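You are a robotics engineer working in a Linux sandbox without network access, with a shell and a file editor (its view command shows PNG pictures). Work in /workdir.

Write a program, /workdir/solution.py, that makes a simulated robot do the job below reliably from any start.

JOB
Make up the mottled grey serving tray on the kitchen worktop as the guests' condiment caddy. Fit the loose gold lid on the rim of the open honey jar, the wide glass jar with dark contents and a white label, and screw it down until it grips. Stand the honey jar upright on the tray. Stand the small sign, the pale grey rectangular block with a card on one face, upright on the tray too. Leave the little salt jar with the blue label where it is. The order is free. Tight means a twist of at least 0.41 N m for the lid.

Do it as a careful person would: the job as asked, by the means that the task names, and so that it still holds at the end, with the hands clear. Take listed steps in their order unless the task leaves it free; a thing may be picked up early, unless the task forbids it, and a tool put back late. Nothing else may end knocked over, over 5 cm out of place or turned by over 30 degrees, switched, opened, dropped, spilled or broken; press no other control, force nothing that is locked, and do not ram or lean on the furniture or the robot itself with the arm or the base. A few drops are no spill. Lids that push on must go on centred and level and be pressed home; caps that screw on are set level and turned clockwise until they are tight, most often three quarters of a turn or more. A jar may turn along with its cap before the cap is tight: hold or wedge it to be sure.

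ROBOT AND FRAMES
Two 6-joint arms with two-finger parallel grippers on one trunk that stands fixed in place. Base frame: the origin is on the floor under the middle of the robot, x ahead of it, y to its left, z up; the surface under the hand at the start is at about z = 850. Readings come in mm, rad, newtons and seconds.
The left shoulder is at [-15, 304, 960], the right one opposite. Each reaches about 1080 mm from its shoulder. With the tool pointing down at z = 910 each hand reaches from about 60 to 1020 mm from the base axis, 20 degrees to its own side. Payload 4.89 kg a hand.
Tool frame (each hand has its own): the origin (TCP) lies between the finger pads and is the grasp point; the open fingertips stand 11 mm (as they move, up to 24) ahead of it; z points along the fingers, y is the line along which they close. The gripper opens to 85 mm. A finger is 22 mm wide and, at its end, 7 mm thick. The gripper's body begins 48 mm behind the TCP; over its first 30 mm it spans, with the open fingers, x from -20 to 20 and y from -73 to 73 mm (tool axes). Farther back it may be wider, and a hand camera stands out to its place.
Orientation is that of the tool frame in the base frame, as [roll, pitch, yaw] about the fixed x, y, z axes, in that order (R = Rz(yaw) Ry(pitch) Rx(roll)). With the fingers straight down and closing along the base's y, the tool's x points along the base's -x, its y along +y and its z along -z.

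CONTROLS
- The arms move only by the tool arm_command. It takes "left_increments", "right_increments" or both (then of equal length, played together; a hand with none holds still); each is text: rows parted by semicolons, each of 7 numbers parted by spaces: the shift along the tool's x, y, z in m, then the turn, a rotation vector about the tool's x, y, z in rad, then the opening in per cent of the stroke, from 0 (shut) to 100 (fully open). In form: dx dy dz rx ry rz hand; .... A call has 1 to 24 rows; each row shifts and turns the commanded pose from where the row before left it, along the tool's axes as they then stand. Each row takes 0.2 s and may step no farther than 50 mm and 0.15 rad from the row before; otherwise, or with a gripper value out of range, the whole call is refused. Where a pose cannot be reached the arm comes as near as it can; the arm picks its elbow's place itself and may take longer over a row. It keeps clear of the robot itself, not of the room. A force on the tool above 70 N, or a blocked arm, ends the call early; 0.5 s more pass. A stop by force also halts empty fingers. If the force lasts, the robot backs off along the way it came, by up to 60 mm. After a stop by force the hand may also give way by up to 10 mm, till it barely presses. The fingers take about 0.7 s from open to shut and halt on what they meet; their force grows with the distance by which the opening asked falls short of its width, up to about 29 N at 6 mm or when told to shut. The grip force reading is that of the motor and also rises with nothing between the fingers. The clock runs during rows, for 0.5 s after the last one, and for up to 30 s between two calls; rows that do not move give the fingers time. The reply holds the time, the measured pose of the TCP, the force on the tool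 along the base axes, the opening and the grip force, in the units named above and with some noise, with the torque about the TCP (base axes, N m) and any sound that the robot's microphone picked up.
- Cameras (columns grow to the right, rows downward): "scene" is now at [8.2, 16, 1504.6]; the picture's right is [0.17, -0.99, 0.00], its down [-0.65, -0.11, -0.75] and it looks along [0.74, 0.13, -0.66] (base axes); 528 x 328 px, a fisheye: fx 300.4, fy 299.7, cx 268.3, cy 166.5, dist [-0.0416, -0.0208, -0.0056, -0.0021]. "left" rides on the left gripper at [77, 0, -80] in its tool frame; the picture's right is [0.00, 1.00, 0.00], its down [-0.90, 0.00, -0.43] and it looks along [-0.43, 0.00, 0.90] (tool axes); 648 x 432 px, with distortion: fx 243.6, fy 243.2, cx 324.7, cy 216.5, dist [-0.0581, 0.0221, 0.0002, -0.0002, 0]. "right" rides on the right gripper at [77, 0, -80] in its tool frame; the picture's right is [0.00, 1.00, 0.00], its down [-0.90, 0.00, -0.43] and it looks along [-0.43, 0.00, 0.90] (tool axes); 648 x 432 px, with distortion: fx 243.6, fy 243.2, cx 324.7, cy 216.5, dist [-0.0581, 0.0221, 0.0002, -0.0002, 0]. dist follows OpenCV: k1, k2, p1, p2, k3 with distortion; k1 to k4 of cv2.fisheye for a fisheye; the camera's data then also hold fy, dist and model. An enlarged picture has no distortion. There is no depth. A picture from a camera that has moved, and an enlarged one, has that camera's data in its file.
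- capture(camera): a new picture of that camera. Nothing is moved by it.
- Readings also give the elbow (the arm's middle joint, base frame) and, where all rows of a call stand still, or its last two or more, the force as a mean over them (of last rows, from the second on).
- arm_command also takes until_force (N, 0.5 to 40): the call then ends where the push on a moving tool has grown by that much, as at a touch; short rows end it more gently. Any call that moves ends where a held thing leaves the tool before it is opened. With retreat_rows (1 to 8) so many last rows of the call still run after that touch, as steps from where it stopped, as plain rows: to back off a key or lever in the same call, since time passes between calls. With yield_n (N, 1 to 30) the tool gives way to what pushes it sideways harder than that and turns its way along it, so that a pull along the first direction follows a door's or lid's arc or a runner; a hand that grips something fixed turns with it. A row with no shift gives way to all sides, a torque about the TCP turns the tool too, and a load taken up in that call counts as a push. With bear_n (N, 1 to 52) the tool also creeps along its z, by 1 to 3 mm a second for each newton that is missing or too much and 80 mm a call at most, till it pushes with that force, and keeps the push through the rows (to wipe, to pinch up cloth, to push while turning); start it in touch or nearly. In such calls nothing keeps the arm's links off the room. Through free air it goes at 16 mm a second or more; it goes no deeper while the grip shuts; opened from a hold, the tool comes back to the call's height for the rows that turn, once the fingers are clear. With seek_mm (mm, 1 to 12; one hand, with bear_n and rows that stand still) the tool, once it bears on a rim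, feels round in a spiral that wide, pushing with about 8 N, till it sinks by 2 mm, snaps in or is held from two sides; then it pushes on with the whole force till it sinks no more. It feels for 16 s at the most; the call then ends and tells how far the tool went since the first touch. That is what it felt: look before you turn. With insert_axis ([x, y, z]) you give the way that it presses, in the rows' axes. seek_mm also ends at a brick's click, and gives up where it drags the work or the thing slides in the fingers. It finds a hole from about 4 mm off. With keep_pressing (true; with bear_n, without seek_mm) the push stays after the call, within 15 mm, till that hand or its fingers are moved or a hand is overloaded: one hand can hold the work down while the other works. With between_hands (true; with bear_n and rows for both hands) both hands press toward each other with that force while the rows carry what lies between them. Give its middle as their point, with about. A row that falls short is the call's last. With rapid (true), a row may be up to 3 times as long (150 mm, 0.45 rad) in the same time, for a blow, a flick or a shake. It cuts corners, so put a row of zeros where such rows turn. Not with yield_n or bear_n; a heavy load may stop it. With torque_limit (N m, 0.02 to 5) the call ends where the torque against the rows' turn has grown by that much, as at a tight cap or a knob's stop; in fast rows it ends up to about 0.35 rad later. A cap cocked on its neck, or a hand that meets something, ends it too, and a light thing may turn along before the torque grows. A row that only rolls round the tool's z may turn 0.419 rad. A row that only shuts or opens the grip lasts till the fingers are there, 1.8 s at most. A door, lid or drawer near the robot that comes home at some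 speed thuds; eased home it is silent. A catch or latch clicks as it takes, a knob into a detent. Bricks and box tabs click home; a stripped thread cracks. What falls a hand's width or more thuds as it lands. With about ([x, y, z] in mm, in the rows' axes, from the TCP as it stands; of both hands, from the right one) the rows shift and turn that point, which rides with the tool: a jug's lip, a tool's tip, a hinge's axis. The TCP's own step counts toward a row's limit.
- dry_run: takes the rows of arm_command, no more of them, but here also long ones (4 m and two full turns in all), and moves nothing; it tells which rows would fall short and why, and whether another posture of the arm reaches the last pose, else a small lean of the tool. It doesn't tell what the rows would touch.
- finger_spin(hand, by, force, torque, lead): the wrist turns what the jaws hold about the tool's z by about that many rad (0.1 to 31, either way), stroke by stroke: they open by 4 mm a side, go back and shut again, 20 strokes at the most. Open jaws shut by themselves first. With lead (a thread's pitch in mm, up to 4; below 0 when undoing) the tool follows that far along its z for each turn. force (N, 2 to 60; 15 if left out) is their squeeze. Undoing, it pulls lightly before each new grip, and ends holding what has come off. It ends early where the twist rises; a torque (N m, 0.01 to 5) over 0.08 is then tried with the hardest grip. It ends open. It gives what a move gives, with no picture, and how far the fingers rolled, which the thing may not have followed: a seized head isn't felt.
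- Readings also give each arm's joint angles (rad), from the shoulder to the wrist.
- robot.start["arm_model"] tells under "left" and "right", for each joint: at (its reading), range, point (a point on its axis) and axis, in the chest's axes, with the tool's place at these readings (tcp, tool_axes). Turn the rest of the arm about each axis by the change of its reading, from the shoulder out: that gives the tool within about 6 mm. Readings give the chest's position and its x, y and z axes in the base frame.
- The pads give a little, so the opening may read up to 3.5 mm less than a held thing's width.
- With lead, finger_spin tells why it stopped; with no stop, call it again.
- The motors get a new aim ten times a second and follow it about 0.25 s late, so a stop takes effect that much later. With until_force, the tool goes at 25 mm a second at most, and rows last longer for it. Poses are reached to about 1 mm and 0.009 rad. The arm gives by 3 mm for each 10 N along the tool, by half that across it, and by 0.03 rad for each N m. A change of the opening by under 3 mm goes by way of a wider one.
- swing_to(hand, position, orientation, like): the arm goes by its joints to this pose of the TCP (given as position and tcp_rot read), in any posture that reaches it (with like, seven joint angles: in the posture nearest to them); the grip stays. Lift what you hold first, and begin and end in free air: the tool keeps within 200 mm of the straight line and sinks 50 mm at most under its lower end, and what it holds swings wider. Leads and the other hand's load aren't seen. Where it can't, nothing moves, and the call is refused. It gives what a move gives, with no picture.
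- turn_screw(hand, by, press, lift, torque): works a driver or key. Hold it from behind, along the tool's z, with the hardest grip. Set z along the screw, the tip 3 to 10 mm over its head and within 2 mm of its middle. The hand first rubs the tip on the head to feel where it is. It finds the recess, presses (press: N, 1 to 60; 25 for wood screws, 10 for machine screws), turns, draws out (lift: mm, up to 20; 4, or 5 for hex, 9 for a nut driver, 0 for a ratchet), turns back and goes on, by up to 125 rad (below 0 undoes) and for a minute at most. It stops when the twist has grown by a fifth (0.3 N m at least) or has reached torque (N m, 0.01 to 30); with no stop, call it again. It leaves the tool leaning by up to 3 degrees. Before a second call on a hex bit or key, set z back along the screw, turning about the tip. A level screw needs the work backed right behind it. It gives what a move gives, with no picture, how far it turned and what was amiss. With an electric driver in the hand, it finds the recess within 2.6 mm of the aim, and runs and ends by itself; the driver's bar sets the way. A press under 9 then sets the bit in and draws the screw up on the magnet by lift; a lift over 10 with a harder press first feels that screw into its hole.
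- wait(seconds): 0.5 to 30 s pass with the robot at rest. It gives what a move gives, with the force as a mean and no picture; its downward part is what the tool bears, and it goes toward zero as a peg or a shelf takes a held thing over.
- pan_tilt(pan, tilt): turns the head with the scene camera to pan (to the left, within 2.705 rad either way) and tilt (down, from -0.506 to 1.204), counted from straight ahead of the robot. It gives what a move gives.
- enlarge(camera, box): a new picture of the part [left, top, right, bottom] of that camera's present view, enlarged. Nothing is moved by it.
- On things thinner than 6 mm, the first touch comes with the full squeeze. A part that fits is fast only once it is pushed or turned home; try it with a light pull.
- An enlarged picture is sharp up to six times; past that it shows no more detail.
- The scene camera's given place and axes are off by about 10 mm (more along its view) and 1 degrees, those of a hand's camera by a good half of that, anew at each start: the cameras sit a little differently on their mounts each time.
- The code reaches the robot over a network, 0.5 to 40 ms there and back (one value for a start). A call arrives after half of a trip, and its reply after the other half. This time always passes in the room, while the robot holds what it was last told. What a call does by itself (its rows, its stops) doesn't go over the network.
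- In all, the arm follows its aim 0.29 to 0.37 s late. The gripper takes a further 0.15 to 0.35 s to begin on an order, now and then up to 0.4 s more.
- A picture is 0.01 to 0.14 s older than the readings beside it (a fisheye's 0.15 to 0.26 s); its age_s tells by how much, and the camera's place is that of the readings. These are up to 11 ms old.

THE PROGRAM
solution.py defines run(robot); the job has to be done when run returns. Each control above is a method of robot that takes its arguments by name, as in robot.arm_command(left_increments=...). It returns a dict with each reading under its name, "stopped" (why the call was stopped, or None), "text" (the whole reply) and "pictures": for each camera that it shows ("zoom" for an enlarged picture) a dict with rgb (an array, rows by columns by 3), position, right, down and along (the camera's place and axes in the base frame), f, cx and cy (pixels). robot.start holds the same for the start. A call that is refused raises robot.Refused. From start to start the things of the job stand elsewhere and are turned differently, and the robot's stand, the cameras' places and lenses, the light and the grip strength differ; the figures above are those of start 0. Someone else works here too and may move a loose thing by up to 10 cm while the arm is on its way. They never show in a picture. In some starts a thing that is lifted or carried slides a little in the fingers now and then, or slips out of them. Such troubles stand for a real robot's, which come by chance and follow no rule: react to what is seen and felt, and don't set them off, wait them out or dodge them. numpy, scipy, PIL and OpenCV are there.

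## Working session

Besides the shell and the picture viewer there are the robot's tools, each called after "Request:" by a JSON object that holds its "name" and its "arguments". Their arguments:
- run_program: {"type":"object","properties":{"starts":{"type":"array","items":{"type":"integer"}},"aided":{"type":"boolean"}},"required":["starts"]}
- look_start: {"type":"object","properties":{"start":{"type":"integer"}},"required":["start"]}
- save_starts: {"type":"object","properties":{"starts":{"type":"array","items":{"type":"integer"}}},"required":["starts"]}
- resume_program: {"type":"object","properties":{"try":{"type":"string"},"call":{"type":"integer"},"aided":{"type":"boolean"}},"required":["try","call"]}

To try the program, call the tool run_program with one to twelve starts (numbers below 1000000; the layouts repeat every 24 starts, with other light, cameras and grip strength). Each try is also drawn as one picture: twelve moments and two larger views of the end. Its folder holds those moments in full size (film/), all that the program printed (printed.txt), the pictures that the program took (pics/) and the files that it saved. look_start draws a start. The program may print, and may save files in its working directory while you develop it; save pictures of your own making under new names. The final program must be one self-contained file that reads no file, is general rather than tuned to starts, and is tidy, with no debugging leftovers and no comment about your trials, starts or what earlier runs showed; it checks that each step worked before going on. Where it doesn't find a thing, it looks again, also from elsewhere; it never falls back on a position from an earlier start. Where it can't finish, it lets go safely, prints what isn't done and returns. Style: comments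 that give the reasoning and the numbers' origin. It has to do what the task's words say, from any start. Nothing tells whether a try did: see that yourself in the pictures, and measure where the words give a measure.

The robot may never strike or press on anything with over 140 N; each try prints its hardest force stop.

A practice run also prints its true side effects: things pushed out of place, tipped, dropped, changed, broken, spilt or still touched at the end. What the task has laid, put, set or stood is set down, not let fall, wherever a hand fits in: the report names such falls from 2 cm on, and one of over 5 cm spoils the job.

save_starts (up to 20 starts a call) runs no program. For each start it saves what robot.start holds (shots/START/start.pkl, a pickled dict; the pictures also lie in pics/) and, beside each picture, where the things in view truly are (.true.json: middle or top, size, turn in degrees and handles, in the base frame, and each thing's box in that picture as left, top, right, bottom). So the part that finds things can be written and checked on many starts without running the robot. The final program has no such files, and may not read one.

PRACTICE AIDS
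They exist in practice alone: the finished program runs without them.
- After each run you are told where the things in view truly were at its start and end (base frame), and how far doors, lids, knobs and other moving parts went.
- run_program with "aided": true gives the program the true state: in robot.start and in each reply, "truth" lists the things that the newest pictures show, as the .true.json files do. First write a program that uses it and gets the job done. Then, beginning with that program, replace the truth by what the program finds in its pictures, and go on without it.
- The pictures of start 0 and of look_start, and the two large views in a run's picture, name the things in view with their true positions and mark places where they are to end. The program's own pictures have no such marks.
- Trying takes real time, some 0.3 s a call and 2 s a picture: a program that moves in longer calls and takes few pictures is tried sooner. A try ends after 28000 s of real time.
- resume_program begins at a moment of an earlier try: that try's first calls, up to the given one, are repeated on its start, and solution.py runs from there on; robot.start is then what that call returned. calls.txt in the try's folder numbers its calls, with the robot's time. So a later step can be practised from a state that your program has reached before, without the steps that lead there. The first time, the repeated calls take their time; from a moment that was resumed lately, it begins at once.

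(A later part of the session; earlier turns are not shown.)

```bash
cd /workdir && cat src/f_plan.py
```

```text
# ---------------------------------------------------------------------------- planning

HEADINGS = np.arange(-np.pi, np.pi, np.pi / 12)
APPROACH = 105.0    # from this far back along the fingers the hand is clear of what it will grip
LID_APPROACH = 65.0     # the same over the flat lid, where the arm's reach is scarce
# Things are carried just off the worktop, and as little over the tray's rim: one that
# slips then stays upright between the fingers.
LOW = 12.0
LIFT = SIZE["tray"][2] + LOW
TRAY_RIM = 22.0     # the tray's wall takes 15 mm of its outline; the rest allows for the set-down
OVERHEAD = 190.0    # camera height over a rim; the fingertips are then above all things
# The lid lies 14 mm high and the shut fingertips stand 19 mm ahead of the TCP, so a TCP
# 21 mm over the lid's foot keeps them 2 mm off the worktop.
LID_GRIP = 21.0
JAR_RIM = 96.0
LID_SEATED, LID_HOME = 88.0, 86.0   # the lid's foot over the jar's: on the thread, and run down
RUN_DOWN = 5.2      # the thread takes about 4.4 rad; the wrist can turn 6.1
SWEEP = 0.45        # either way; farther round, the turning hand would meet the holder's camera


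class NoPlan(Setback):
    """The step is not possible as the things stand."""


@dataclass
class Grip:
    """How a hand holds a thing: the tilt, and the TCP's place over and ahead of the thing's foot."""
    arm: Arm
    kind: str
    tilt: float
    height: float
    ahead: float = 0.0

    @property
    def width(self):
        return SIZE[self.kind][1]

    def poses(self, feet, headings):
        places = feet + self.height * UP + self.ahead * level(headings)
        return np.c_[places, headings, np.full(len(headings), self.tilt)]

    def thing(self, pose):
        return Thing(self.kind, *(pose[:3] - self.height * UP - self.ahead * level(pose[3])), pose[3])

    def held(self):
        return self.thing(self.arm.pose)

    def laden(self):
        """The balls of the shut hand, and the outline of the thing in it."""
        pose = np.array([0, 0, 0, 0, self.tilt])
        outline = self.thing(pose).outline @ tool_axes(pose)
        return np.r_[hand_balls(self.width), np.c_[outline, np.zeros(len(outline))]]

    def letting_go(self):
        """The opening that frees the thing."""
        return min(self.width + 25, STROKE)


def grips(arm, kind):
    """The ways to hold a thing. Leaning the fingers outward adds reach: 90 mm at 20 degrees."""
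    if kind == "lid":
        return [Grip(arm, kind, 0.0, LID_GRIP)]
    found = []
    for tilt in np.radians([0, 15, -15, 28, -28, 40, -40, 52, -52]):
        cos, sin = np.cos(tilt), abs(np.sin(tilt))
        if kind == "jar":
            # The palm, 48 mm behind the TCP, is kept 6 mm off the lid's edge.
            found.append(Grip(arm, kind, tilt, SIZE[kind][2] - (42 - 30 * sin) / cos))
        else:
            # From 28 mm behind the TCP on, and 14 mm to each side, the fingers' links would meet the sign.
            height = SIZE[kind][2] - 24 * cos + 14 * sin
            # Held 20 mm off its middle, the sign gains reach and still does not swing in the pads.
            found += [Grip(arm, kind, tilt, height, ahead) for ahead in (0.0, -20.0 * np.sign(tilt))[:1 + (sin > 0.4)]]
    return found


@dataclass
class Goal:
    """Places for a thing's foot, and a further test of the thing as it would stand there."""
    feet: np.ndarray
    suits: callable


@dataclass
class Carry:
    grip: Grip
    pick: np.ndarray
    way: list               # from over the pick to over the set-down
    down: np.ndarray


@dataclass
class Hold:
    """One hand holds the jar from the side while the other turns the lid from above."""
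    holder: Arm
    pose: np.ndarray
    turner: Arm
    stroke: np.ndarray      # the turning hand's poses at the start and end of a stroke


class Planner:
    """Chooses arms, grips and ways from the chart; it moves nothing."""

    def __init__(self, chart, arms):
        self.chart, self.arms = chart, arms

    def other(self, arm):
        return self.arms[self.arms[0] is arm]

    def nearest_first(self, point):
        return sorted(self.arms, key=lambda arm: np.linalg.norm(arm.kinematics.base - point))

    def obstacles(self, arm, *but):
        """What a hand meets when it works alone: the things, and the other arm at rest."""
        return self.chart.things(*but) + [self.other(arm).resting]

    def vantage(self, arm, point, distance):
        """A pose from which the hand camera has a point in the middle of its picture."""
        choices = grid(HEADINGS, np.radians(np.arange(-50, 51, 10)), [distance, distance + 80, distance + 180])
        poses = backed(np.c_[np.tile(point, (len(choices), 1)), choices[:, :2]], choices[:, 2:])
        cost = (arm.strain([poses], self.obstacles(arm), hand_balls(STROKE)) + 1.5 * np.abs(poses[:, 4])
                + 0.3 * np.abs(arm.roll(poses) - arm.roll(arm.pose)) + choices[:, 2] / 150)
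        cost[poses[:, 2] < HIGH - 20] = np.inf
        return poses[cost.argmin()] if np.isfinite(cost.min()) else None

    def overheads(self, arm, point, hand, *but):
        """Poses that put the hand camera straight over a point, and their costs."""
        start = arm.link.robot.start
        eye, _ = self.chart.mounting(arm.side, start["pictures"][arm.side])
        offset = Rotation.from_euler("xyz", start[f"{arm.side}_tcp_rot"]).inv().apply(eye - start[f"{arm.side}_position"])
        poses = grid([point[0]], [point[1]], [point[2] + OVERHEAD], HEADINGS, [0])
        poses = shifted(poses, -tool_axes(poses) @ offset)
        return poses, arm.strain([poses], self.obstacles(arm, *but), hand, flipped=False)

    def picks(self, grip, thing, obstacles, approach=APPROACH):
        """The poses in which a grip can take a thing, and their costs."""
        headings = HEADINGS if thing.kind in ROUND else wrap(thing.yaw + np.array([0, np.pi]))
        poses = grip.poses(thing.foot, headings)
        stages = [poses, backed(poses, approach / 2), backed(poses, approach), shifted(poses, LIFT * UP)]
        return poses, grip.arm.strain(stages, obstacles, hand_balls(STROKE), flipped=False)

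    def set_downs(self, grip, feet, obstacles):
        """The poses in which a grip can stand a thing on one of these places and leave it, and their costs."""
        spot, headings = grid(np.arange(len(feet)), HEADINGS).T
        poses = grip.poses(feet[spot.astype(int)], headings)
        poses = poses[grip.arm.kinematics.solve(poses)[1] > 0]
        laden = grip.laden()
        margin = self.margin(poses[:, None, :3] + laden[laden[:, 3] == 0, :3] @ np.swapaxes(tool_axes(poses), 1, 2))
        poses, margin = poses[margin >= TRAY_RIM], margin[margin >= TRAY_RIM]
        leaving = [poses, backed(poses, APPROACH / 2), backed(poses, APPROACH)]
        cost = 2 * ramp(margin, TRAY_RIM + 25, TRAY_RIM) ** 2 + np.maximum(
            grip.arm.strain([poses, shifted(poses, LIFT * UP)], obstacles, laden, flipped=False),
            grip.arm.strain(leaving, obstacles, hand_balls(grip.letting_go()), flipped=False))
        return poses[np.isfinite(cost)], cost[np.isfinite(cost)]

    def margin(self, outlines):
        """How far outlines surely are from the tray's edge, be they all inside or all outside it."""
        tray = self.chart["tray"]
        beyond = tray.beyond_edge(outlines)
        return np.maximum(beyond.min(-1), -beyond.max(-1)) - tray.error

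    def way(self, grip, start, down):
        """The poses that carry a thing low and round the others; over them only if that fails."""
        arm, laden, obstacles = grip.arm, grip.laden(), self.obstacles(grip.arm, grip.kind)
        a, b = arm.unwound([start, down], flipped=False)
        a[2] = b[2] = WORKTOP + LIFT + grip.height
        aside = level(bearing(b - a) + np.pi / 2)
        ways = [[a, b]] + [[a, np.r_[(a + along * (b - a))[:3] + by * aside, (a + turned * (b - a))[3:]], b]
                           for along in (0.25, 0.5, 0.75) for turned in (0.0, along, 1.0)
                           for by in (0, -70, 70, -140, 140)]
        high = [shifted(pose, (SIZE["sign"][2] + 25 - LIFT) * UP) for pose in (a, b)]
        ways += [[a, *high, b], [a, high[0], arm.drawn_in(high[0], 100), arm.drawn_in(high[1], 100), high[1], b]]
        costs = [arm.way_cost([start, *way], obstacles, laden, flipped=False) + 0.3 * len(way) + 3 * (len(way) > 3)
                 for way in ways]
        return self.lowered(grip, ways[np.argmin(costs)]) if np.isfinite(min(costs)) else None

    def lowered(self, grip, way):
        """The way with its first part, up to where the thing nears the tray, closer to the worktop."""
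        tray, drop, low = self.chart["tray"], (LOW - LIFT) * UP, []
        for k, (a, b) in enumerate(zip(way, way[1:])):
            path = through(a, b)
            near = [tray.beyond_edge(grip.thing(pose).outline).min() < tray.error + 25 for pose in path]
            low.append(shifted(a, drop))
            if any(near):
                rise = path[np.argmax(near)]
                return way if near[0] else low + [shifted(rise, drop), rise] + way[k + 1:]
        return low + [shifted(way[-1], drop)]

    def carry(self, kind, goal, only=None, start=None):
        """The easiest way to take a thing to a goal: with any grip or only one, from a pick or a given start."""
        thing, choices = self.chart[kind] if start is None else only.thing(start), []
        for grip in [only] if only else [grip for arm in self.arms for grip in grips(arm, kind)]:
            arm, obstacles = grip.arm, self.obstacles(grip.arm, kind)
            picks, costs = self.picks(grip, thing, obstacles) if start is None else (start[None], np.zeros(1))
            if np.isfinite(costs).any():
                costs = costs + 0.15 * np.abs(arm.roll(picks) - arm.roll(arm.pose)) + abs(grip.tilt) + abs(grip.ahead) / 60
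                downs, further = self.set_downs(grip, goal.feet, obstacles)
                further += np.linalg.norm(downs[:, :2] - thing.foot[:2], axis=1) / 400
                total = costs + further[:, None] + 0.25 * np.abs(arm.roll(downs)[:, None] - arm.roll(picks))
                choices += [(row.min(), grip, picks[row.argmin()], down) for row, down in zip(total, downs)]
        tried, failures = set(), 0
        for _, grip, pick, down in sorted(choices, key=lambda choice: choice[0]):
            standing = grip.thing(down)
            place = (round(standing.x), round(standing.y), 0 if kind in ROUND else round(standing.yaw % np.pi, 1))
            if place in tried:
                continue
            if not goal.suits(standing):
                tried.add(place)
                continue
            way = self.way(grip, pick, down)
            if way:
                return Carry(grip, pick, way, down)
            failures += 1
            if failures > 10:
                break
        raise NoPlan(f"no way to carry the {kind}")

    def tray_feet(self):
        tray = self.chart["tray"]
        own = grid(np.arange(-90, 91, 15), np.arange(-170, 171, 20))
        return np.array([tray.x, tray.y, TRAY_FLOOR]) + own @ tray.sides

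    def on_tray(self, kind, later=None):
        """The tray as a goal, where a thing that comes later still finds room."""
        feet, rests = self.tray_feet(), []
        for arm in self.arms if later else ():
            for grip in grips(arm, later)[:5]:
                poses, costs = self.set_downs(grip, feet, self.obstacles(arm, kind, later))
                poses = poses[np.argsort(costs)][np.sort(costs) < costs.min(initial=9) + 1]
                rests += [(grip, poses[::len(poses) // 40 + 1])] if len(poses) else []

        def leaves_room(thing):
            return not rests or any(
                np.minimum(grip.arm.room(poses, [thing], grip.laden(), flipped=False),
                           grip.arm.room(poses, [thing], hand_balls(STROKE), flipped=False)).max() > 20
                for grip, poses in rests)
        return Goal(feet, leaves_room)

    def on_worktop(self, corners, suits):
        """Places as a goal that lie between points known to be on the worktop."""
        hull = cv2.convexHull(np.array(corners)[:, :2].astype(np.float32))
        low, high = np.min(corners, 0), np.max(corners, 0)
        feet = grid(np.arange(low[0], high[0], 30), np.arange(low[1], high[1], 30), [WORKTOP])
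        feet = feet[[cv2.pointPolygonTest(hull, (x, y), False) > 0 for x, y, _ in feet]]
        return Goal(feet[self.chart["tray"].beyond_edge(feet) > 0], suits)

    def staging(self, kind):
        """The test for a stop on the way: from there, some grip reaches both the thing and the tray."""
        able = [grip for arm in self.arms for grip in grips(arm, kind)[:7]
                if len(self.set_downs(grip, self.tray_feet(), self.obstacles(arm, kind))[0]) > 20]
        return lambda thing: any(self.picks(grip, thing, self.obstacles(grip.arm, kind))[1].min() < 0.3 for grip in able)

    def seat(self, arm, jar):
        """The pose that seats the lid on a jar with the wrist wound back, if the arm can run it down there."""
        pose = np.array([jar.x, jar.y, jar.z + LID_SEATED + LID_GRIP, 0.0, 0.0])
        pose[3] = wrap(arm.roll(pose) + RUN_DOWN / 2 + 0.1)
        poses = [shifted(pose, 80 * UP), pose, pose - [0, 0, 0, RUN_DOWN, 0]]
        hand = hand_balls(STROKE)
        fine = (arm.kinematics.solve(poses[0])[1] > 0
                and arm.passes(poses, self.obstacles(arm, "jar", "lid"), hand, flipped=False)
                and np.isfinite(self.overheads(arm, jar.foot + JAR_RIM * UP, hand, "jar")[1]).any())
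        return pose if fine else None

    def hold(self, jar, worst=np.inf):
        """The roomiest way to hold a jar's body and turn its lid, or None."""
        turner, holder = self.nearest_first(jar.foot)
        things, hand = self.chart.things("jar"), hand_balls(STROKE)
        # A flipped wrist lies above the hand, so the fingers can come in almost level.
        poses = grid([jar.x], [jar.y], jar.z + np.r_[40, 50], np.arange(-np.pi, np.pi, np.pi / 24), np.radians([72, 78, 84]))
        stages = [poses, backed(poses, APPROACH / 2), backed(poses, APPROACH), raised(backed(poses, APPROACH))]
        costs = holder.strain(stages, things, hand, flipped=True)
        # The turning hand keeps its camera on the far side, and grips the lid's whole height.
        top = [jar.x, jar.y, jar.z + LID_HOME + LID_GRIP - 2, 0, 0]
        strokes = top + np.linspace(SWEEP, -SWEEP, 5)[:, None] * [0, 0, 0, 1, 0] + poses[:, None] * [0, 0, 0, 1, 0]
        costs += turner.strain([*np.swapaxes(strokes, 0, 1), backed(strokes[:, 0], LID_APPROACH)], things, hand, flipped=False)
        costs[np.abs(np.diff(turner.roll(strokes))).max(1) > 1] = np.inf
        for k in np.flatnonzero(np.isfinite(costs)):
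            holding = Balls(*holder.balls(poses[k], hand, flipped=True)[2:])
            costs[k] += turner.strain([strokes[k]], [holding], hand, flipped=False).max()
        k = costs.argmin()
        return Hold(holder, poses[k], turner, strokes[k, [0, -1]]) if costs[k] < worst else None
```

```bash
cd /workdir && cat src/g_job.py; cat dbg.py
```

```text
# ---------------------------------------------------------------------------- the job

TOUCH = 5.0             # a push that ends a careful move; the force readings are good to 1 N
NUDGE = 2.0             # ends a carry: less than it takes to shove the tray
PRESS = 9.0             # keeps the lid on its thread
THREAD_SINK = 1.5       # the thread draws the lid down by 2.8 mm; half of that shows that it has caught
TWIST_AIM, TWIST_LEAST = 0.56, 0.47     # tight is 0.41; the thread's drag takes 0.05
SEAL_STIFFNESS = 3.0    # N m a rad at the most, once the lid bears on the rim
TRIES = 6               # setbacks after which a step is given up


class Job:
    def __init__(self, robot):
        self.link = Link(robot)
        self.arms = [Arm(self.link, side) for side in ("left", "right")]
        self.eyes = Eyes(self.link, self.arms)
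        self.chart = self.eyes.chart
        self.planner = Planner(self.chart, self.arms)
        self.calibrated = set()     # the arms whose camera's error has been measured
        self.stood = {}             # where each thing stood first: there is worktop between these
        self.refuge = None          # the last pose under which the held thing could be stood
        self.threaded = self.tight = False

    # ------------------------------------------------------------------------ getting about

    def obstacles(self, arm, *but):
        return self.chart.things(*but) + [self.planner.other(arm).body()]

    def hand(self, arm):
        grip = self.eyes.grip
        return grip.laden() if grip and grip.arm is arm else hand_balls(STROKE)

    def rest(self, arm):
        if np.linalg.norm(arm.pose[:3] - arm.rest[:3]) > 10:
            arm.flip(False, self.obstacles(arm))
            arm.travel(arm.rest, self.obstacles(arm))

    def travel(self, arm, pose):
        """Takes one hand to a pose, with the other one out of its way."""
        self.rest(self.planner.other(arm))
        arm.travel(pose, self.obstacles(arm), self.hand(arm), GENTLE if self.eyes.grip else FAST)

    def leave(self, arm, opening=STROKE):
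        """Opens a hand and draws it back along its fingers."""
        arm.fingers(opening)
        here = arm.pose
        for away in (backed(here, APPROACH), raised(here)):
            if here[2] < HIGH - 50 and arm.kinematics.solve(away, arm.flipped)[1] > -SPARE_REACH / 2:
                arm.move(away, pace=GENTLE)
                break
        if opening < STROKE:
            arm.fingers(STROKE)

    # ------------------------------------------------------------------------ looking

    def look(self, arm, kind):
        """Looks with a hand's camera, which has to show this kind of thing."""
        view = self.eyes.view(arm.side)
        if kind not in self.eyes.follow(view):
            self.chart.known.discard(kind)
            raise Setback(f"the {kind} is not where it was expected")
        return view

    def search_views(self):
        """Views of the worktop before the tray: the head's first, then the hands' from ever new places."""
        tray = self.chart["tray"].foot
        for aside in (0.0, 0.4, -0.4):
            point = (np.hypot(*tray[:2]) - 180) * level(bearing(tray) + aside)
            yield self.eyes.head_view(point + (WORKTOP + 40) * UP)
        for arm in self.planner.nearest_first(tray):
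            yield self.eyes.view(arm.side)
        for aside, away in ((0, 250), (0, 50), (0.9, 300), (-0.9, 300)):
            point = tray - away * level(bearing(tray) + aside)
            arm = self.planner.nearest_first(point)[0]
            pose = self.planner.vantage(arm, point, 300.0)
            if pose is not None:
                self.travel(arm, pose)
                yield self.eyes.view(arm.side)

    def survey(self):
        """Finds what is not on the chart."""
        for arm in self.arms:
            self.rest(arm)
        for pan in (0.0, 0.9, -0.9, 1.8, -1.8):
            if "tray" not in self.chart.known:
                self.eyes.discover(self.eyes.head_view(900 * level(pan) + WORKTOP * UP, box=None), ["tray"])
        for view in self.search_views():
            self.eyes.follow(view)
            self.eyes.discover(view, self.eyes.missing())
            if not self.eyes.missing():
                break

    def close_in(self):
        """The head may misplace a thing by 60 mm, so each is also seen by a hand."""
        if "jar" in self.chart.known:
            self.calibrate(self.planner.nearest_first(self.chart["jar"].foot)[0])
        for kind in [thing.kind for thing in self.chart.things()]:
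            thing = self.chart[kind]
            if thing.error > 12 or kind not in self.eyes.seen_close:
                arm = self.planner.nearest_first(thing.foot)[0]
                pose = self.planner.vantage(arm, thing.outline.mean(0), 300.0 if kind == "tray" else 200.0)
                if pose is not None:
                    self.travel(arm, pose)
                    self.look(arm, kind)
            self.stood.setdefault(kind, self.chart[kind].foot)

    def rings(self, kind):
        """The middle of the rings that a round thing shows from above."""
        height = {"lid": 13.0, "jar": 86.0, "shut jar": 99.0}[self.eyes.model(kind)]
        return self.chart[kind].foot + height * UP

    def pinpoint(self, arm, kind, roll):
        """Measures a round thing from straight above, with the wrist near the given roll."""
        for _ in range(4):
            poses, costs = self.planner.overheads(arm, self.rings(kind), self.hand(arm))
            if not np.isfinite(costs).any():
                raise NoPlan(f"the {self.eyes.model(kind)} cannot be seen from above")
            self.travel(arm, poses[np.argmin(costs + np.abs(arm.roll(poses) - roll))])
            view = self.look(arm, kind)
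            thing, middle = self.chart[kind], self.rings(kind)
            # From 7 mm aside, rings 10 mm higher or lower would look 0.4 mm off.
            if np.linalg.norm((view.eye - middle)[:2]) < 7:
                self.chart.add(view, view.centre(thing, middle[2]), middle[2] - thing.z, 0.25)
                return self.chart[kind]
        raise Setback(f"the {kind} does not hold still")

    def calibrate(self, arm):
        """Measures a hand camera's error, by pinpointing one thing from opposite sides."""
        for kind in ("jar", "lid"):
            if arm in self.calibrated or kind not in self.chart.known:
                continue
            poses, costs = self.planner.overheads(arm, self.rings(kind), self.hand(arm))
            rolls = arm.roll(poses)
            apart = np.abs(rolls[:, None] - rolls)
            total = costs[:, None] + costs + np.abs(apart - np.pi) + 0.2 * np.abs(rolls - arm.roll(arm.pose))[:, None]
            if total.min() < 2.5:
                for k in np.unravel_index(total.argmin(), total.shape):
                    self.pinpoint(arm, kind, rolls[k])
                self.calibrated.add(arm)

    # ------------------------------------------------------------------------ handling

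    def close_on(self, arm, pose, width, approach=APPROACH):
        """Comes in along the fingers and shuts them on something that wide."""
        arm.go(backed(pose, approach), pace=GENTLE, within=1.5)
        if arm.move(pose, pace=SLOW, until_force=TOUCH):
            raise Setback(f"the {arm.side} hand met something on its way in")
        if np.linalg.norm(arm.pose[:3] - pose[:3]) > 0.8:
            arm.go(pose, pace=CREEP)
        arm.fingers(0)
        if not arm.holds(width):
            raise Setback(f"the {arm.side} fingers shut to {arm.gap:.0f} mm, not {width:.0f}")

    def take(self, grip, thing, pose, approach=APPROACH):
        self.eyes.seen_close.discard(grip.kind)
        self.close_on(grip.arm, pose, grip.width, approach)
        # The fingers centre the thing between them; along the pads it stays where it stood.
        self.refuge = grip.arm.pose
        offset = self.refuge[:3] - thing.foot
        self.eyes.grip = replace(grip, height=offset[2], ahead=offset @ level(self.refuge[3]))
        self.chart.known.discard(grip.kind)

    def check_grip(self):
        grip = self.eyes.grip
        if not grip.arm.holds(grip.width):
            raise Setback(f"the {grip.kind} has slipped out of the fingers")

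    def over_flat(self):
        """Whether the held thing could be stood right where it is."""
        return self.planner.margin(self.eyes.grip.held().outline) > 8

    def convey(self, way, idle):
        """Carries the held thing along a way in short legs, feeling for its weight after each."""
        grip, arm = self.eyes.grip, self.eyes.grip.arm
        arm.go(way[0], pace=GENTLE)
        for a, b in zip(way, way[1:]):
            for pose in np.linspace(a, b, int(np.linalg.norm(b[:3] - a[:3]) / 110) + 2)[1:]:
                stopped = arm.move(pose, pace=SLOW, until_force=NUDGE)
                self.check_grip()
                if stopped or np.linalg.norm(arm.pose[:3] - pose[:3]) > 8:
                    raise Setback(f"the {grip.kind} was held up on its way")
                if arm.load() - idle < WEIGHT[grip.kind] / 2:
                    raise Setback(f"the {grip.kind} has sunk in the fingers")
                if self.over_flat():
                    self.refuge = arm.pose

    def touch_down(self):
        """Lowers the held thing until it stands, and returns the height at which it does."""
        grip, arm = self.eyes.grip, self.eyes.grip.arm
        if not arm.move(shifted(arm.pose, (WORKTOP - 8 - grip.held().z) * UP), pace=CREEP, until_force=TOUCH):
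            raise Setback(f"nothing took the weight of the {grip.kind}")
        return grip.held().z

    def let_go(self):
        grip, self.eyes.grip = self.eyes.grip, None
        if grip.kind != "lid":      # the lid may lie on the jar, so it is searched for anew
            self.chart.place(grip.held(), 4.0)
        self.leave(grip.arm, grip.letting_go())

    def reach_for(self, kind, plan):
        """Brings a hand before a thing, and plans anew for what it sees there. plan(grip) gives a Carry."""
        carry = plan(None)
        for _ in range(4):
            arm, before = carry.grip.arm, carry.pick
            if kind == "jar":       # it leaves only 7 mm to each open finger
                self.calibrate(arm)
            self.travel(arm, backed(before, APPROACH))
            self.look(arm, kind)
            try:
                carry = plan(carry.grip)
            except NoPlan:
                carry = plan(None)
            if carry.grip.arm is arm and np.linalg.norm(carry.pick[:3] - before[:3]) < 12 \
                    and np.abs(wrap(carry.pick[3:] - before[3:])).max() < 0.15:
                return carry
        raise Setback(f"the {kind} does not hold still")

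    def carry(self, kind, goal):
        """Stands a thing at a goal. goal() is asked anew after each look, as things may be moved."""
        carry = self.reach_for(kind, lambda grip: self.planner.carry(kind, goal(), grip))
        grip, arm = carry.grip, carry.grip.arm
        idle = arm.load()
        self.take(grip, self.chart[kind], carry.pick)
        for _ in range(3):
            self.convey(carry.way, idle)
            self.eyes.follow(self.eyes.view(arm.side))
            self.eyes.follow(self.eyes.head_view(carry.down[:3]))
            self.check_grip()
            standing = grip.thing(carry.down)
            if (self.planner.margin(standing.outline) > TRAY_RIM - 6 and self.chart.ground(standing) == round(standing.z)
                    and arm.passes([arm.pose, carry.down], self.obstacles(arm), grip.laden())):
                break
            carry = self.planner.carry(kind, goal(), grip, arm.pose)
        else:
            raise Setback(f"the place for the {kind} does not stay free")
        self.touch_down()
        self.let_go()
        self.look(arm, kind)

    def shift(self, kind, suits):
        """Stands a thing somewhere else on the worktop, where a step can be done."""
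        self.carry(kind, lambda: self.planner.on_worktop(list(self.stood.values()), suits))

    # ------------------------------------------------------------------------ the steps

    def on_tray(self, kind):
        """Whether a thing stands on the tray's floor, clear of its wall."""
        return ({kind, "tray"} <= self.chart.known and kind in self.eyes.seen_close
                and self.chart["tray"].beyond_edge(self.chart[kind].outline).max() < -12)

    def stand_on_tray(self, kind):
        other = "jar" if kind == "sign" else "sign"
        later = None if self.on_tray(other) else other
        try:
            self.planner.carry(kind, self.planner.on_tray(kind, later))
        except NoPlan:
            # No one grip reaches both the thing and the tray, so it is gripped anew on the way.
            self.shift(kind, self.planner.staging(kind))
        else:
            self.carry(kind, lambda: self.planner.on_tray(kind, later))

    def fit_lid(self):
        """Sets the lid on the jar and runs it down its thread with one hand."""
        def capper(jar):
            arm = self.planner.nearest_first(jar.foot)[0]
            return arm if self.planner.seat(arm, jar) is not None else None

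        arm = capper(self.chart["jar"])
        if arm is None:
            return self.shift("jar", lambda jar: capper(jar) and self.planner.hold(jar, 0.8))
        self.calibrate(arm)
        self.pick_lid(arm)
        for _ in range(3):
            jar = self.pinpoint(arm, "jar", -RUN_DOWN / 2)
            seat = self.planner.seat(arm, jar)
            if seat is None:
                raise Setback("the jar is out of reach now")
            self.check_grip()
            if self.screw_on(arm, self.eyes.grip.poses(jar.foot + LID_SEATED * UP, seat[3:4])[0]):
                break
        else:
            raise Setback("the lid does not catch on the jar")
        self.chart.place(replace(self.eyes.grip.held(), kind="jar"), 2.0)
        self.eyes.grip = None
        self.eyes.lid_on = self.threaded = True
        self.leave(arm)

    def pick_lid(self, arm):
        """Takes the lid from the worktop or, where it has fallen there, from the jar."""
        grip, = grips(arm, "lid")
        kind, lying = ("jar", LID_SEATED) if self.eyes.lid_on else ("lid", 0.0)
        for _ in range(3):
            # With the wrist wound back already, the lid is in the air for a shorter time.
            seen = self.pinpoint(arm, kind, -RUN_DOWN / 2)
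            lid = replace(seen, kind="lid", z=seen.z + lying)
            poses, costs = self.planner.picks(grip, lid, self.planner.obstacles(arm, kind), LID_APPROACH)
            if not np.isfinite(costs).any():
                raise NoPlan("no room for the fingers beside the lid")
            pick = poses[np.argmin(costs + 0.3 * np.abs(arm.roll(poses) - arm.roll(arm.pose)))]
            self.travel(arm, backed(pick, LID_APPROACH))
            self.look(arm, kind)
            if np.linalg.norm(self.chart[kind].foot - seen.foot) < 1.5:
                self.take(grip, lid, pick, LID_APPROACH)
                self.eyes.lid_on = False
                return arm.go(shifted(pick, LIFT * UP), pace=GENTLE)
        raise Setback("the lid does not hold still")

    def screw_on(self, arm, seat):
        """Lowers the lid onto the jar and turns it. Returns whether the thread drew it down."""
        above = shifted(seat, 22 * UP)
        self.travel(arm, above)
        arm.go(above, pace=GENTLE, within=0.8)
        stopped = arm.move(shifted(seat, -8 * UP), pace=CREEP, until_force=3.0)
        self.check_grip()
        if stopped:
            arm.play(STILL * 4, bear_n=PRESS)
            # The hand stands higher if the lid rests on the rim, or has slid in the fingers.
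            if arm.pose[2] > seat[2] + 2.5:
                arm.play(STILL * 4, bear_n=PRESS, seek_mm=4)
            seated = arm.pose
            # The free jar centres itself under the lid, and turns along once the lid is home.
            arm.spin(RUN_DOWN, bear_n=PRESS, torque_limit=0.3)
            self.check_grip()
            if seated[2] - arm.pose[2] > THREAD_SINK:
                return True
            # Turning back frees a lid that has gone on askew.
            arm.spin(arm.roll(seated) - arm.roll(arm.pose), bear_n=PRESS)
        arm.move(shifted(arm.pose, 50 * UP), pace=GENTLE)
        return False

    def tighten(self):
        """Holds the jar with one hand and turns the lid tight with the other."""
        hold = self.planner.hold(self.chart["jar"])
        if hold is None:
            return self.shift("jar", lambda jar: self.planner.hold(jar, 0.8))
        turner, holder = hold.turner, hold.holder
        self.calibrate(turner)
        for _ in range(3):
            jar = self.pinpoint(turner, "jar", turner.roll(hold.stroke[0]))
            hold = self.planner.hold(jar)
            if hold is None or hold.turner is not turner:
                raise Setback("the jar cannot be held where it stands now")
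            self.travel(turner, backed(hold.stroke[0], LID_APPROACH))
            self.look(turner, "jar")
            if np.linalg.norm(self.chart["jar"].foot - jar.foot) < 2:
                break
        else:
            raise Setback("the jar does not hold still")
        idle = turner.twist()
        # The lid is gripped first, so that the jar stays put while the holder comes.
        self.close_on(turner, hold.stroke[0], SIZE["lid"][0], LID_APPROACH)
        holder.flip(True, self.obstacles(holder))
        holder.travel(backed(hold.pose, APPROACH), self.obstacles(holder))
        self.eyes.follow(self.eyes.view(holder.side))
        if not holder.passes([holder.pose, hold.pose], self.obstacles(holder, "jar"), self.hand(holder)):
            raise Setback("something stands in the holding hand's way")
        self.close_on(holder, hold.pose, SIZE["jar"][0])
        twist = self.wring(hold, idle)
        self.threaded, self.tight = twist > 0.2, twist >= TWIST_LEAST
        for arm in (turner, holder):
            self.leave(arm)
            self.rest(arm)
        if not self.tight:
            raise Setback(f"the lid took only {twist:.2f} N m")

    def wring(self, hold, idle):
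        """Turns the lid in small steps and returns the greatest twist that it bore.

        The twist is read at rest after each step, since a stop by torque comes too late
        for so stiff a seal, and unloads the arm before it can be read.
        """
        turner, twist, most, turned, in_vain = hold.turner, 0.0, 0.0, 0.0, 0.0
        # After 0.5 rad without a gain, the lid is sliding in the fingers.
        while twist < TWIST_AIM and in_vain < 0.5 and turned < RUN_DOWN + 1:
            if wrap(turner.pose[3] - hold.stroke[1, 3]) < 0:
                turner.fingers(SIZE["lid"][0] + 12)
                turner.go(hold.stroke[0], pace=GENTLE, within=1.0)
                turner.fingers(0)
            step = np.clip((TWIST_AIM + 0.03 - twist) / SEAL_STIFFNESS, 0.03, 0.09)
            turner.spin(step)
            if not (turner.holds(SIZE["lid"][0]) and hold.holder.holds(SIZE["jar"][0])):
                raise Setback("a hand lost its grip while tightening")
            twist = turner.twist() - idle
            in_vain = in_vain + step if 0.2 < most and twist < most + 0.01 else 0.0
            most, turned = max(most, twist), turned + step
        return most

    # ------------------------------------------------------------------------ the whole

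    def undone(self):
        """What is left to do, in the order wanted: with the sign away, the holding hand has more room."""
        steps = {"the sign is not on the tray": (not self.on_tray("sign"), lambda: self.stand_on_tray("sign")),
                 "the lid is not on the jar": (not self.threaded, self.fit_lid),
                 "the lid is not tight": (not self.tight, self.tighten),
                 "the jar is not on the tray": (not self.on_tray("jar"), lambda: self.stand_on_tray("jar"))}
        return {words: step for words, (is_open, step) in steps.items() if is_open}

    def put_down(self):
        """Stands what a hand still holds on the nearest flat place."""
        grip = self.eyes.grip
        if grip is None:
            return
        arm = grip.arm
        if arm.gap < 5:
            # What has fallen may stand right beside the fingers, so they stay shut until they are clear.
            self.eyes.grip = None
            return self.leave(arm, 0.0)
        if grip.kind == "lid":
            self.travel(arm, shifted(self.refuge, LIFT * UP))
        elif not self.over_flat():
            clear = shifted(arm.pose, LIFT * UP)
            arm.go(clear, np.r_[self.refuge[:2], clear[2], self.refuge[3:]], pace=GENTLE)
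        self.touch_down()
        self.let_go()

    def make_safe(self):
        """Empties the hands and takes both away; one that is hemmed in tries again after the other."""
        arms = sorted(self.arms, key=lambda arm: arm.flipped)
        steps = [self.put_down] + [partial(step, arm) for step in (self.leave, self.rest, self.rest) for arm in arms]
        for step in steps:
            try:
                step()
            except Setback as setback:
                print(f"Setback: {setback}.")

    def last_look(self):
        for arm in self.arms:
            self.rest(arm)
        self.eyes.follow(self.eyes.head_view(self.chart["tray"].foot))


def run(robot):
    job = Job(robot)
    setbacks = Counter()
    for _ in range(30):
        steps = job.undone()
        choices = [words for words in steps if setbacks[words] < TRIES]
        if not choices:
            break
        words = choices[0]
        try:
            if job.eyes.missing():
                job.survey()
            job.close_in()
            steps[words]()
            if not job.undone():
                job.last_look()
        except Setback as setback:
            print(f"Setback: {setback}.")
            setbacks[words] += 1
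            job.make_safe()
    job.make_safe()
    print("Not done: " + "; ".join(job.undone()) + "." if job.undone() else "Done.")


# ======================= practice shim (never part of the final file)
import time as _time, pickle as _pickle, traceback as _tb
_NAME={'breakfast honey jar':'jar','serving tray':'tray','wifi sign':'sign','lid':'lid','salt jar':'salt'}
_T={}; _CLOCK=[0.0]; _LINK=[None]; _NV=[0]
np.set_printoptions(precision=1,suppress=True,linewidth=200)
_LOG=open('log.txt','w'); _print=print
def _p(*a): _print(f'[{_CLOCK[0]:6.1f}]',*a,flush=True,file=_LOG)
def print(*a): _p(*a); _print(f'[{_CLOCK[0]:.0f}]',*[str(x)[:110] for x in a])
def _truth(reply):
    for t in reply.get('truth') or []:
        k=_NAME.get(t['name'])
        if k and (k!='lid' or t['size'][0]>50):
            old=_T.get(k); _T[k]=t
            g=getattr(_LINK[0],'job',None)
            if old and np.linalg.norm(np.subtract(old['centre'],t['centre']))>8 and not (g and g.eyes.grip and g.eyes.grip.kind==k):
                _p('   TRUTH moved',k,old['centre'],'->',t['centre'],'yaw',old['yaw'],t['yaw'])
_call=Link.call
def _c(self,control,**a):
    _LINK[0]=self
    r=_call(self,control,**a); _CLOCK[0]=r.get('time_s',_CLOCK[0]); _truth(r)
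    opts={k:v for k,v in a.items() if 'increments' not in k}
    odd=[f'{k}: {r[k]}' for k in r if 'sound' in k or 'reach' in k or 'heard' in k or 'seek' in k or 'felt' in k]
    if control=='swing_to' or (control=='arm_command' and (set(opts)-{'until_force'} or r['stopped'] or odd)):
        s=a.get('hand') or ('left' if 'left_increments' in a else 'right')
        _p(f'   {control[:3]} {s[0]}',opts if control!='swing_to' else '','at',np.array(r[s+'_position']),'F',np.array(r[s+'_force']),'M',r[s+'_moment'],'gap',r[s+'_finger_gap'],(r['stopped'] or '')[-60:],*odd)
        if 'seek_mm' in a: _p(r['text'].split('time_s')[0][:400])
    return r
Link.call=_c
def _err(th):
    t=_T.get(th.kind)
    if not t: return '?'
    e=f"{th.x-t['centre'][0]:.1f},{th.y-t['centre'][1]:.1f}"
    return e+(f",{np.degrees(wrap(2*(th.yaw-np.radians(t['yaw'])))/2):.0f}d" if th.kind not in ROUND else '')
_SC=[]
_find=View.find
def _f(self,name,guess,clear,reach,turn=np.pi/2):
    r=_find(self,name,guess,clear,reach,turn); _SC.append((guess.kind,'w' if turn>1 else '',r[1])); return r
View.find=_f
def _report(tag,self,view):
    out=[]
    for k in Chart.THINGS:
        sc='/'.join(f'{w}{s:.2f}' for kk,w,s in _SC if kk==k)
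        if sc: out.append(f'{k} {sc}'+(f' ({_err(self.chart[k])} ±{self.chart[k].error:.0f})' if k in self.chart.known else ''))
    _SC.clear(); _p(f' {tag}#{view.n} {view.camera[0]}:',' | '.join(out))
_view=Eyes.view
def _v(self,camera,box=None):
    v=_view(self,camera,box); _NV[0]+=1; v.n=_NV[0]
    _pickle.dump(dict(camera=camera,pic=v.picture,eye=v.eye,axes=v.axes,open=v.open>0,things=[vars(t) for t in self.chart.things()],held=vars(self.grip.held()) if self.grip else None,truth=dict(_T),lid_on=self.lid_on,t=_CLOCK[0],read={k:x for k,x in self.link.readings.items() if k not in('pictures','truth','text')}),open(f'v{v.n:03d}.pkl','wb'))
    return v
Eyes.view=_v
for _n in ('follow','discover'):
    def _mk(n,f):
        def w(self,view,*a):
            r=f(self,view,*a); _report(n[:3],self,view); return r
        return w
    setattr(Eyes,_n,_mk(_n,getattr(Eyes,_n)))
for _n in ('survey','stand_on_tray','fit_lid','pick_lid','screw_on','tighten','shift','take','touch_down','put_down','make_safe','pinpoint','wring','last_look'):
    def _mk(n,f):
        def w(self,*a):
            self.link.job=self
            if n=='take': _p(n,a[0].kind,a[0].arm.side,f'tilt {np.degrees(a[0].tilt):.0f} ahead {a[0].ahead:.0f} heading {np.degrees(a[2][3]):.0f}',a[2][:3])
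            elif n not in('pinpoint','wring'): _p(n,*[x for x in a if isinstance(x,str)],a[-1][:3] if n in('screw_on',) else '')
            r=f(self,*a)
            if n=='pinpoint': _p('  pinpoint',a[1],_err(r),f'±{r.error:.1f}','cam',self.chart.state[Chart.CAMERAS[a[0].side]]*[1,1,1,57,57,57])
            if n=='take': _p('  took: gap',a[0].arm.gap,'grip force',a[0].arm.reading('grip_force'),f'ahead {self.eyes.grip.ahead:.1f} height {self.eyes.grip.height:.1f}')
            if n=='wring': _T['wring']=r
            if n in('wring','screw_on','touch_down','tighten'): _p(' ',n,'->',r,{k:(_T[k]['centre'],_T[k]['yaw'],_T[k].get('tilt')) for k in ('lid','jar','sign') if k in _T})
            return r
        return w
    setattr(Job,_n,_mk(_n,getattr(Job,_n)))
_tw=Arm.twist
def _t(self):
    r=_tw(self); _p(f'   twist {r:.3f} heading {np.degrees(self.pose[3]):.1f} F',self.reading('force'),'rel',(_T['lid']['yaw']-_T['jar']['yaw'])%360 if 'lid' in _T and 'jar' in _T else ''); return r
Arm.twist=_t
_ld=Arm.load
def _l(self):
    r=_ld(self); _p(f'   load {r:.2f}'); return r
Arm.load=_l
def _verdict():
    try:
        t=_T['tray']; tray=Thing('tray',*t['centre'][:2],850,np.radians(t['yaw'])); out=[]
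        for k in ('jar','sign'):
            t=_T[k]; m=-tray.beyond_edge(Thing(k,*t['centre'][:2],850,np.radians(t['yaw'])).outline).max()
            out.append(f"{k}: margin {m:.0f} foot {t['foot_top_z'][0]} tilt {t['tilt']}")
        out.append(f"lid over jar {_T['lid']['centre'][2]-_T['jar']['centre'][2]} tilt {_T['lid']['tilt']}")
        return '; '.join(out)
    except KeyError: return ''
_run=run
def run(robot):
    _truth(robot.start); t0=_time.process_time()
    try: _run(robot)
    except Exception: _tb.print_exc(); raise
    finally: _p(_verdict()); _print(f'cpu {_time.process_time()-t0:.0f}s views {_NV[0]} twist {_T.get("wring",0):.2f}',_verdict())
```

```bash
cd /workdir && awk -F'[][]' '$2+0>85 && $2+0<175' runs/016_start16/log.txt | cut -c1-330; grep -n "" runs/016_start16/calls.txt | awk -F: '$1>120 && $1<175' | cut -c1-200
```

```text
[  88.3]    load 0.97
[  94.2]    load 1.53
[  95.2]  fol#12 l: 
[  97.7]  fol#13 s: tray 0.63 (0.4,-0.8,-0d ±8) | lid 0.82 (-1.3,-1.2 ±6) | salt 0.22/w0.22 (-0.9,-0.3 ±8) | jar 0.54 (-1.1,-0.4 ±0)
[  97.7] touch_down 
[ 101.9]    arm l {'until_force': 5.0} at [880.4 509.2 954.6] F [0.5 0.  0.3] M [0.06, -0.1, -0.01] gap 39.9 ose now lies on the row's line, as far along as the tool got
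[ 101.9]   touch_down -> 854.0 {'lid': ([590.0, 230.0, 857.0], 0.0, 0), 'jar': ([694.0, 412.0, 898.0], -65.0, 0), 'sign': ([881.0, 510.0, 912.0], 45.0, 0)}
[ 107.8]  fol#14 l: tray 0.37 (0.4,-0.8,-0d ±8) | sign 0.86 (-0.2,-0.8,-0d ±8)
[ 107.8] fit_lid 
[ 107.8] pick_lid 
[ 114.4]  fol#15 l: lid 0.97 (-0.5,-0.9 ±5)
[ 114.4]   pinpoint lid 0.7,-0.7 ±0.8 cam [-2.3  3.6 -6.2 -0.7 -0.1 -0.4]
[ 120.3]  fol#16 l: lid 0.94 (0.7,-0.7 ±1) | jar 0.37 (-1.2,-0.4 ±0)
[ 120.3] take lid left tilt 0 ahead 0 heading -45 [590.7 229.3 871. ]
[ 128.6]   took: gap 59.4 grip force 28.9 ahead -0.7 height 21.1
[ 133.4]    arm l {} at [ 594.7  247.5 1025.3] F [-0.4  1.4 -1.5] M [-0.02, -0.02, 0.02] gap 0.1 ng left the tool; the commanded pose is now the measured one heard: thud, thud
[ 133.4] Setback: the left hand stopped 183 mm short: stopped in row 4 (left hand): the held thing left the tool; the commanded pose is now the measured one.
[ 133.4] make_safe 
[ 133.4] put_down 
[ 141.7] survey 
[ 143.8]  fol#17 s: tray 0.83 (-0.0,-0.8,-1d ±8) | salt 0.27/w0.27 (-0.8,-0.1 ±8) | sign 0.58/w0.58 (-0.1,-0.7,-1d ±8) | jar 0.52 (-1.2,-0.4 ±0)
[ 143.8]  dis#17 s: lid w0.00 | jar w0.52/w0.15 (-1.2,-0.4 ±0)
[ 147.0]  fol#18 s: tray 0.51 (-0.1,-0.7,-1d ±8) | sign 0.58/w0.58 (-0.2,-0.5,-1d ±8) | jar 0.53 (-1.2,-0.4 ±0)
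[ 147.0]  dis#18 s: lid w0.00 | jar w0.52/w0.23 (-1.2,-0.4 ±0)
[ 150.4]  fol#19 s: tray 0.77 (-0.1,-0.8,-0d ±8) | salt 0.28/w0.28 (-0.8,-0.1 ±8) | sign 0.65/w0.65 (-0.1,-0.2,-1d ±7) | jar 0.53 (-1.2,-0.4 ±0)
[ 150.4]  dis#19 s: lid w0.50 | jar w0.53/w0.17 (-1.2,-0.4 ±0)
[ 152.3]  fol#20 l: jar 0.09/w0.27 (-1.2,-0.4 ±0)
[ 152.3]  dis#20 l: lid w0.05 | jar w0.19/w0.14 (-1.2,-0.4 ±0)
[ 153.7]  fol#21 r: 
[ 153.7]  dis#21 r: lid w0.00 | jar w0.00/w0.00 (-1.2,-0.4 ±0)
[ 158.1]  fol#22 l: tray 0.87 (-0.3,-0.5,-0d ±7) | salt 0.38 (-1.0,0.2 ±7) | sign 0.28 (-0.1,-0.1,-1d ±7) | jar 0.76 (-1.2,-0.4 ±0)
[ 158.1]  dis#22 l: lid w0.13 | jar w0.76/w0.00 (-1.2,-0.4 ±0)
[ 161.4]  fol#23 l: tray 0.74 (-0.1,-0.3,-0d ±7) | salt 0.67 (-1.1,0.0 ±7) | sign 0.66/w0.66 (-0.5,-0.3,-1d ±7) | jar 0.74 (-1.2,-0.4 ±0)
[ 161.4]  dis#23 l: lid w0.51 | jar w0.75/w0.00 (-1.2,-0.4 ±0)
[ 165.6]  fol#24 l: tray 0.78 (-0.2,-0.3,-0d ±6) | salt 0.81 (-0.9,-0.2 ±6) | sign 0.85 (-0.5,-0.3,-1d ±6)
[ 165.6]  dis#24 l: lid w0.51 | jar w0.12/w0.00 (-1.2,-0.4 ±0)
[ 170.4]  fol#25 l: tray 0.75 (-0.3,-0.2,-1d ±6) | salt 0.05 (-0.9,-0.3 ±6) | sign 0.33 (-0.5,-0.3,-1d ±6) | jar 0.55 (-1.1,-0.4 ±0)
[ 170.4]  dis#25 l: lid w0.11 | jar w0.55/w0.03 (-1.1,-0.4 ±0)
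[ 170.4] fit_lid 
[ 170.4] pick_lid 
[ 170.4] Setback: the lid has not been found.
[ 170.4] make_safe 
[ 170.4] put_down 
[ 174.8] survey 
121:121 187.6 s capture
122:122 190.8 s arm_command
123:123 191.9 s wait
124:124 191.9 s capture
125:125 194.1 s arm_command
126:126 195.1 s wait
127:127 195.2 s capture
128:128 198.3 s arm_command
129:129 199.3 s wait
130:130 199.3 s capture
131:131 203.1 s arm_command
132:132 204.1 s wait
133:133 204.1 s capture
134:134 205.5 s arm_command
135:135 206.4 s arm_command
136:136 208.5 s arm_command
137:137 209.8 s pan_tilt
138:138 210.8 s wait
139:139 210.9 s enlarge
140:140 213.5 s pan_tilt
141:141 214.5 s wait
142:142 214.5 s enlarge
143:143 217.2 s pan_tilt
144:144 218.2 s wait
145:145 218.2 s enlarge
146:146 220.2 s wait
147:147 220.3 s capture
148:148 221.6 s wait
149:149 221.7 s capture
150:150 224.8 s arm_command
151:151 225.8 s wait
152:152 225.8 s capture
153:153 228.6 s arm_command
154:154 229.6 s wait
155:155 229.6 s capture
156:156 233.2 s arm_command
157:157 234.3 s wait
158:158 234.3 s capture
159:159 238.1 s arm_command
160:160 239.1 s wait
161:161 239.1 s capture
162:162 240.7 s arm_command
163:163 241.6 s arm_command
164:164 243.7 s arm_command
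165:165 245.0 s pan_tilt
166:166 246.0 s wait
167:167 246.0 s enlarge
168:168 248.4 s pan_tilt
169:169 249.4 s wait
170:170 249.4 s enlarge
171:171 251.7 s pan_tilt
172:172 252.8 s wait
173:173 252.8 s enlarge
174:174 254.7 s wait
```

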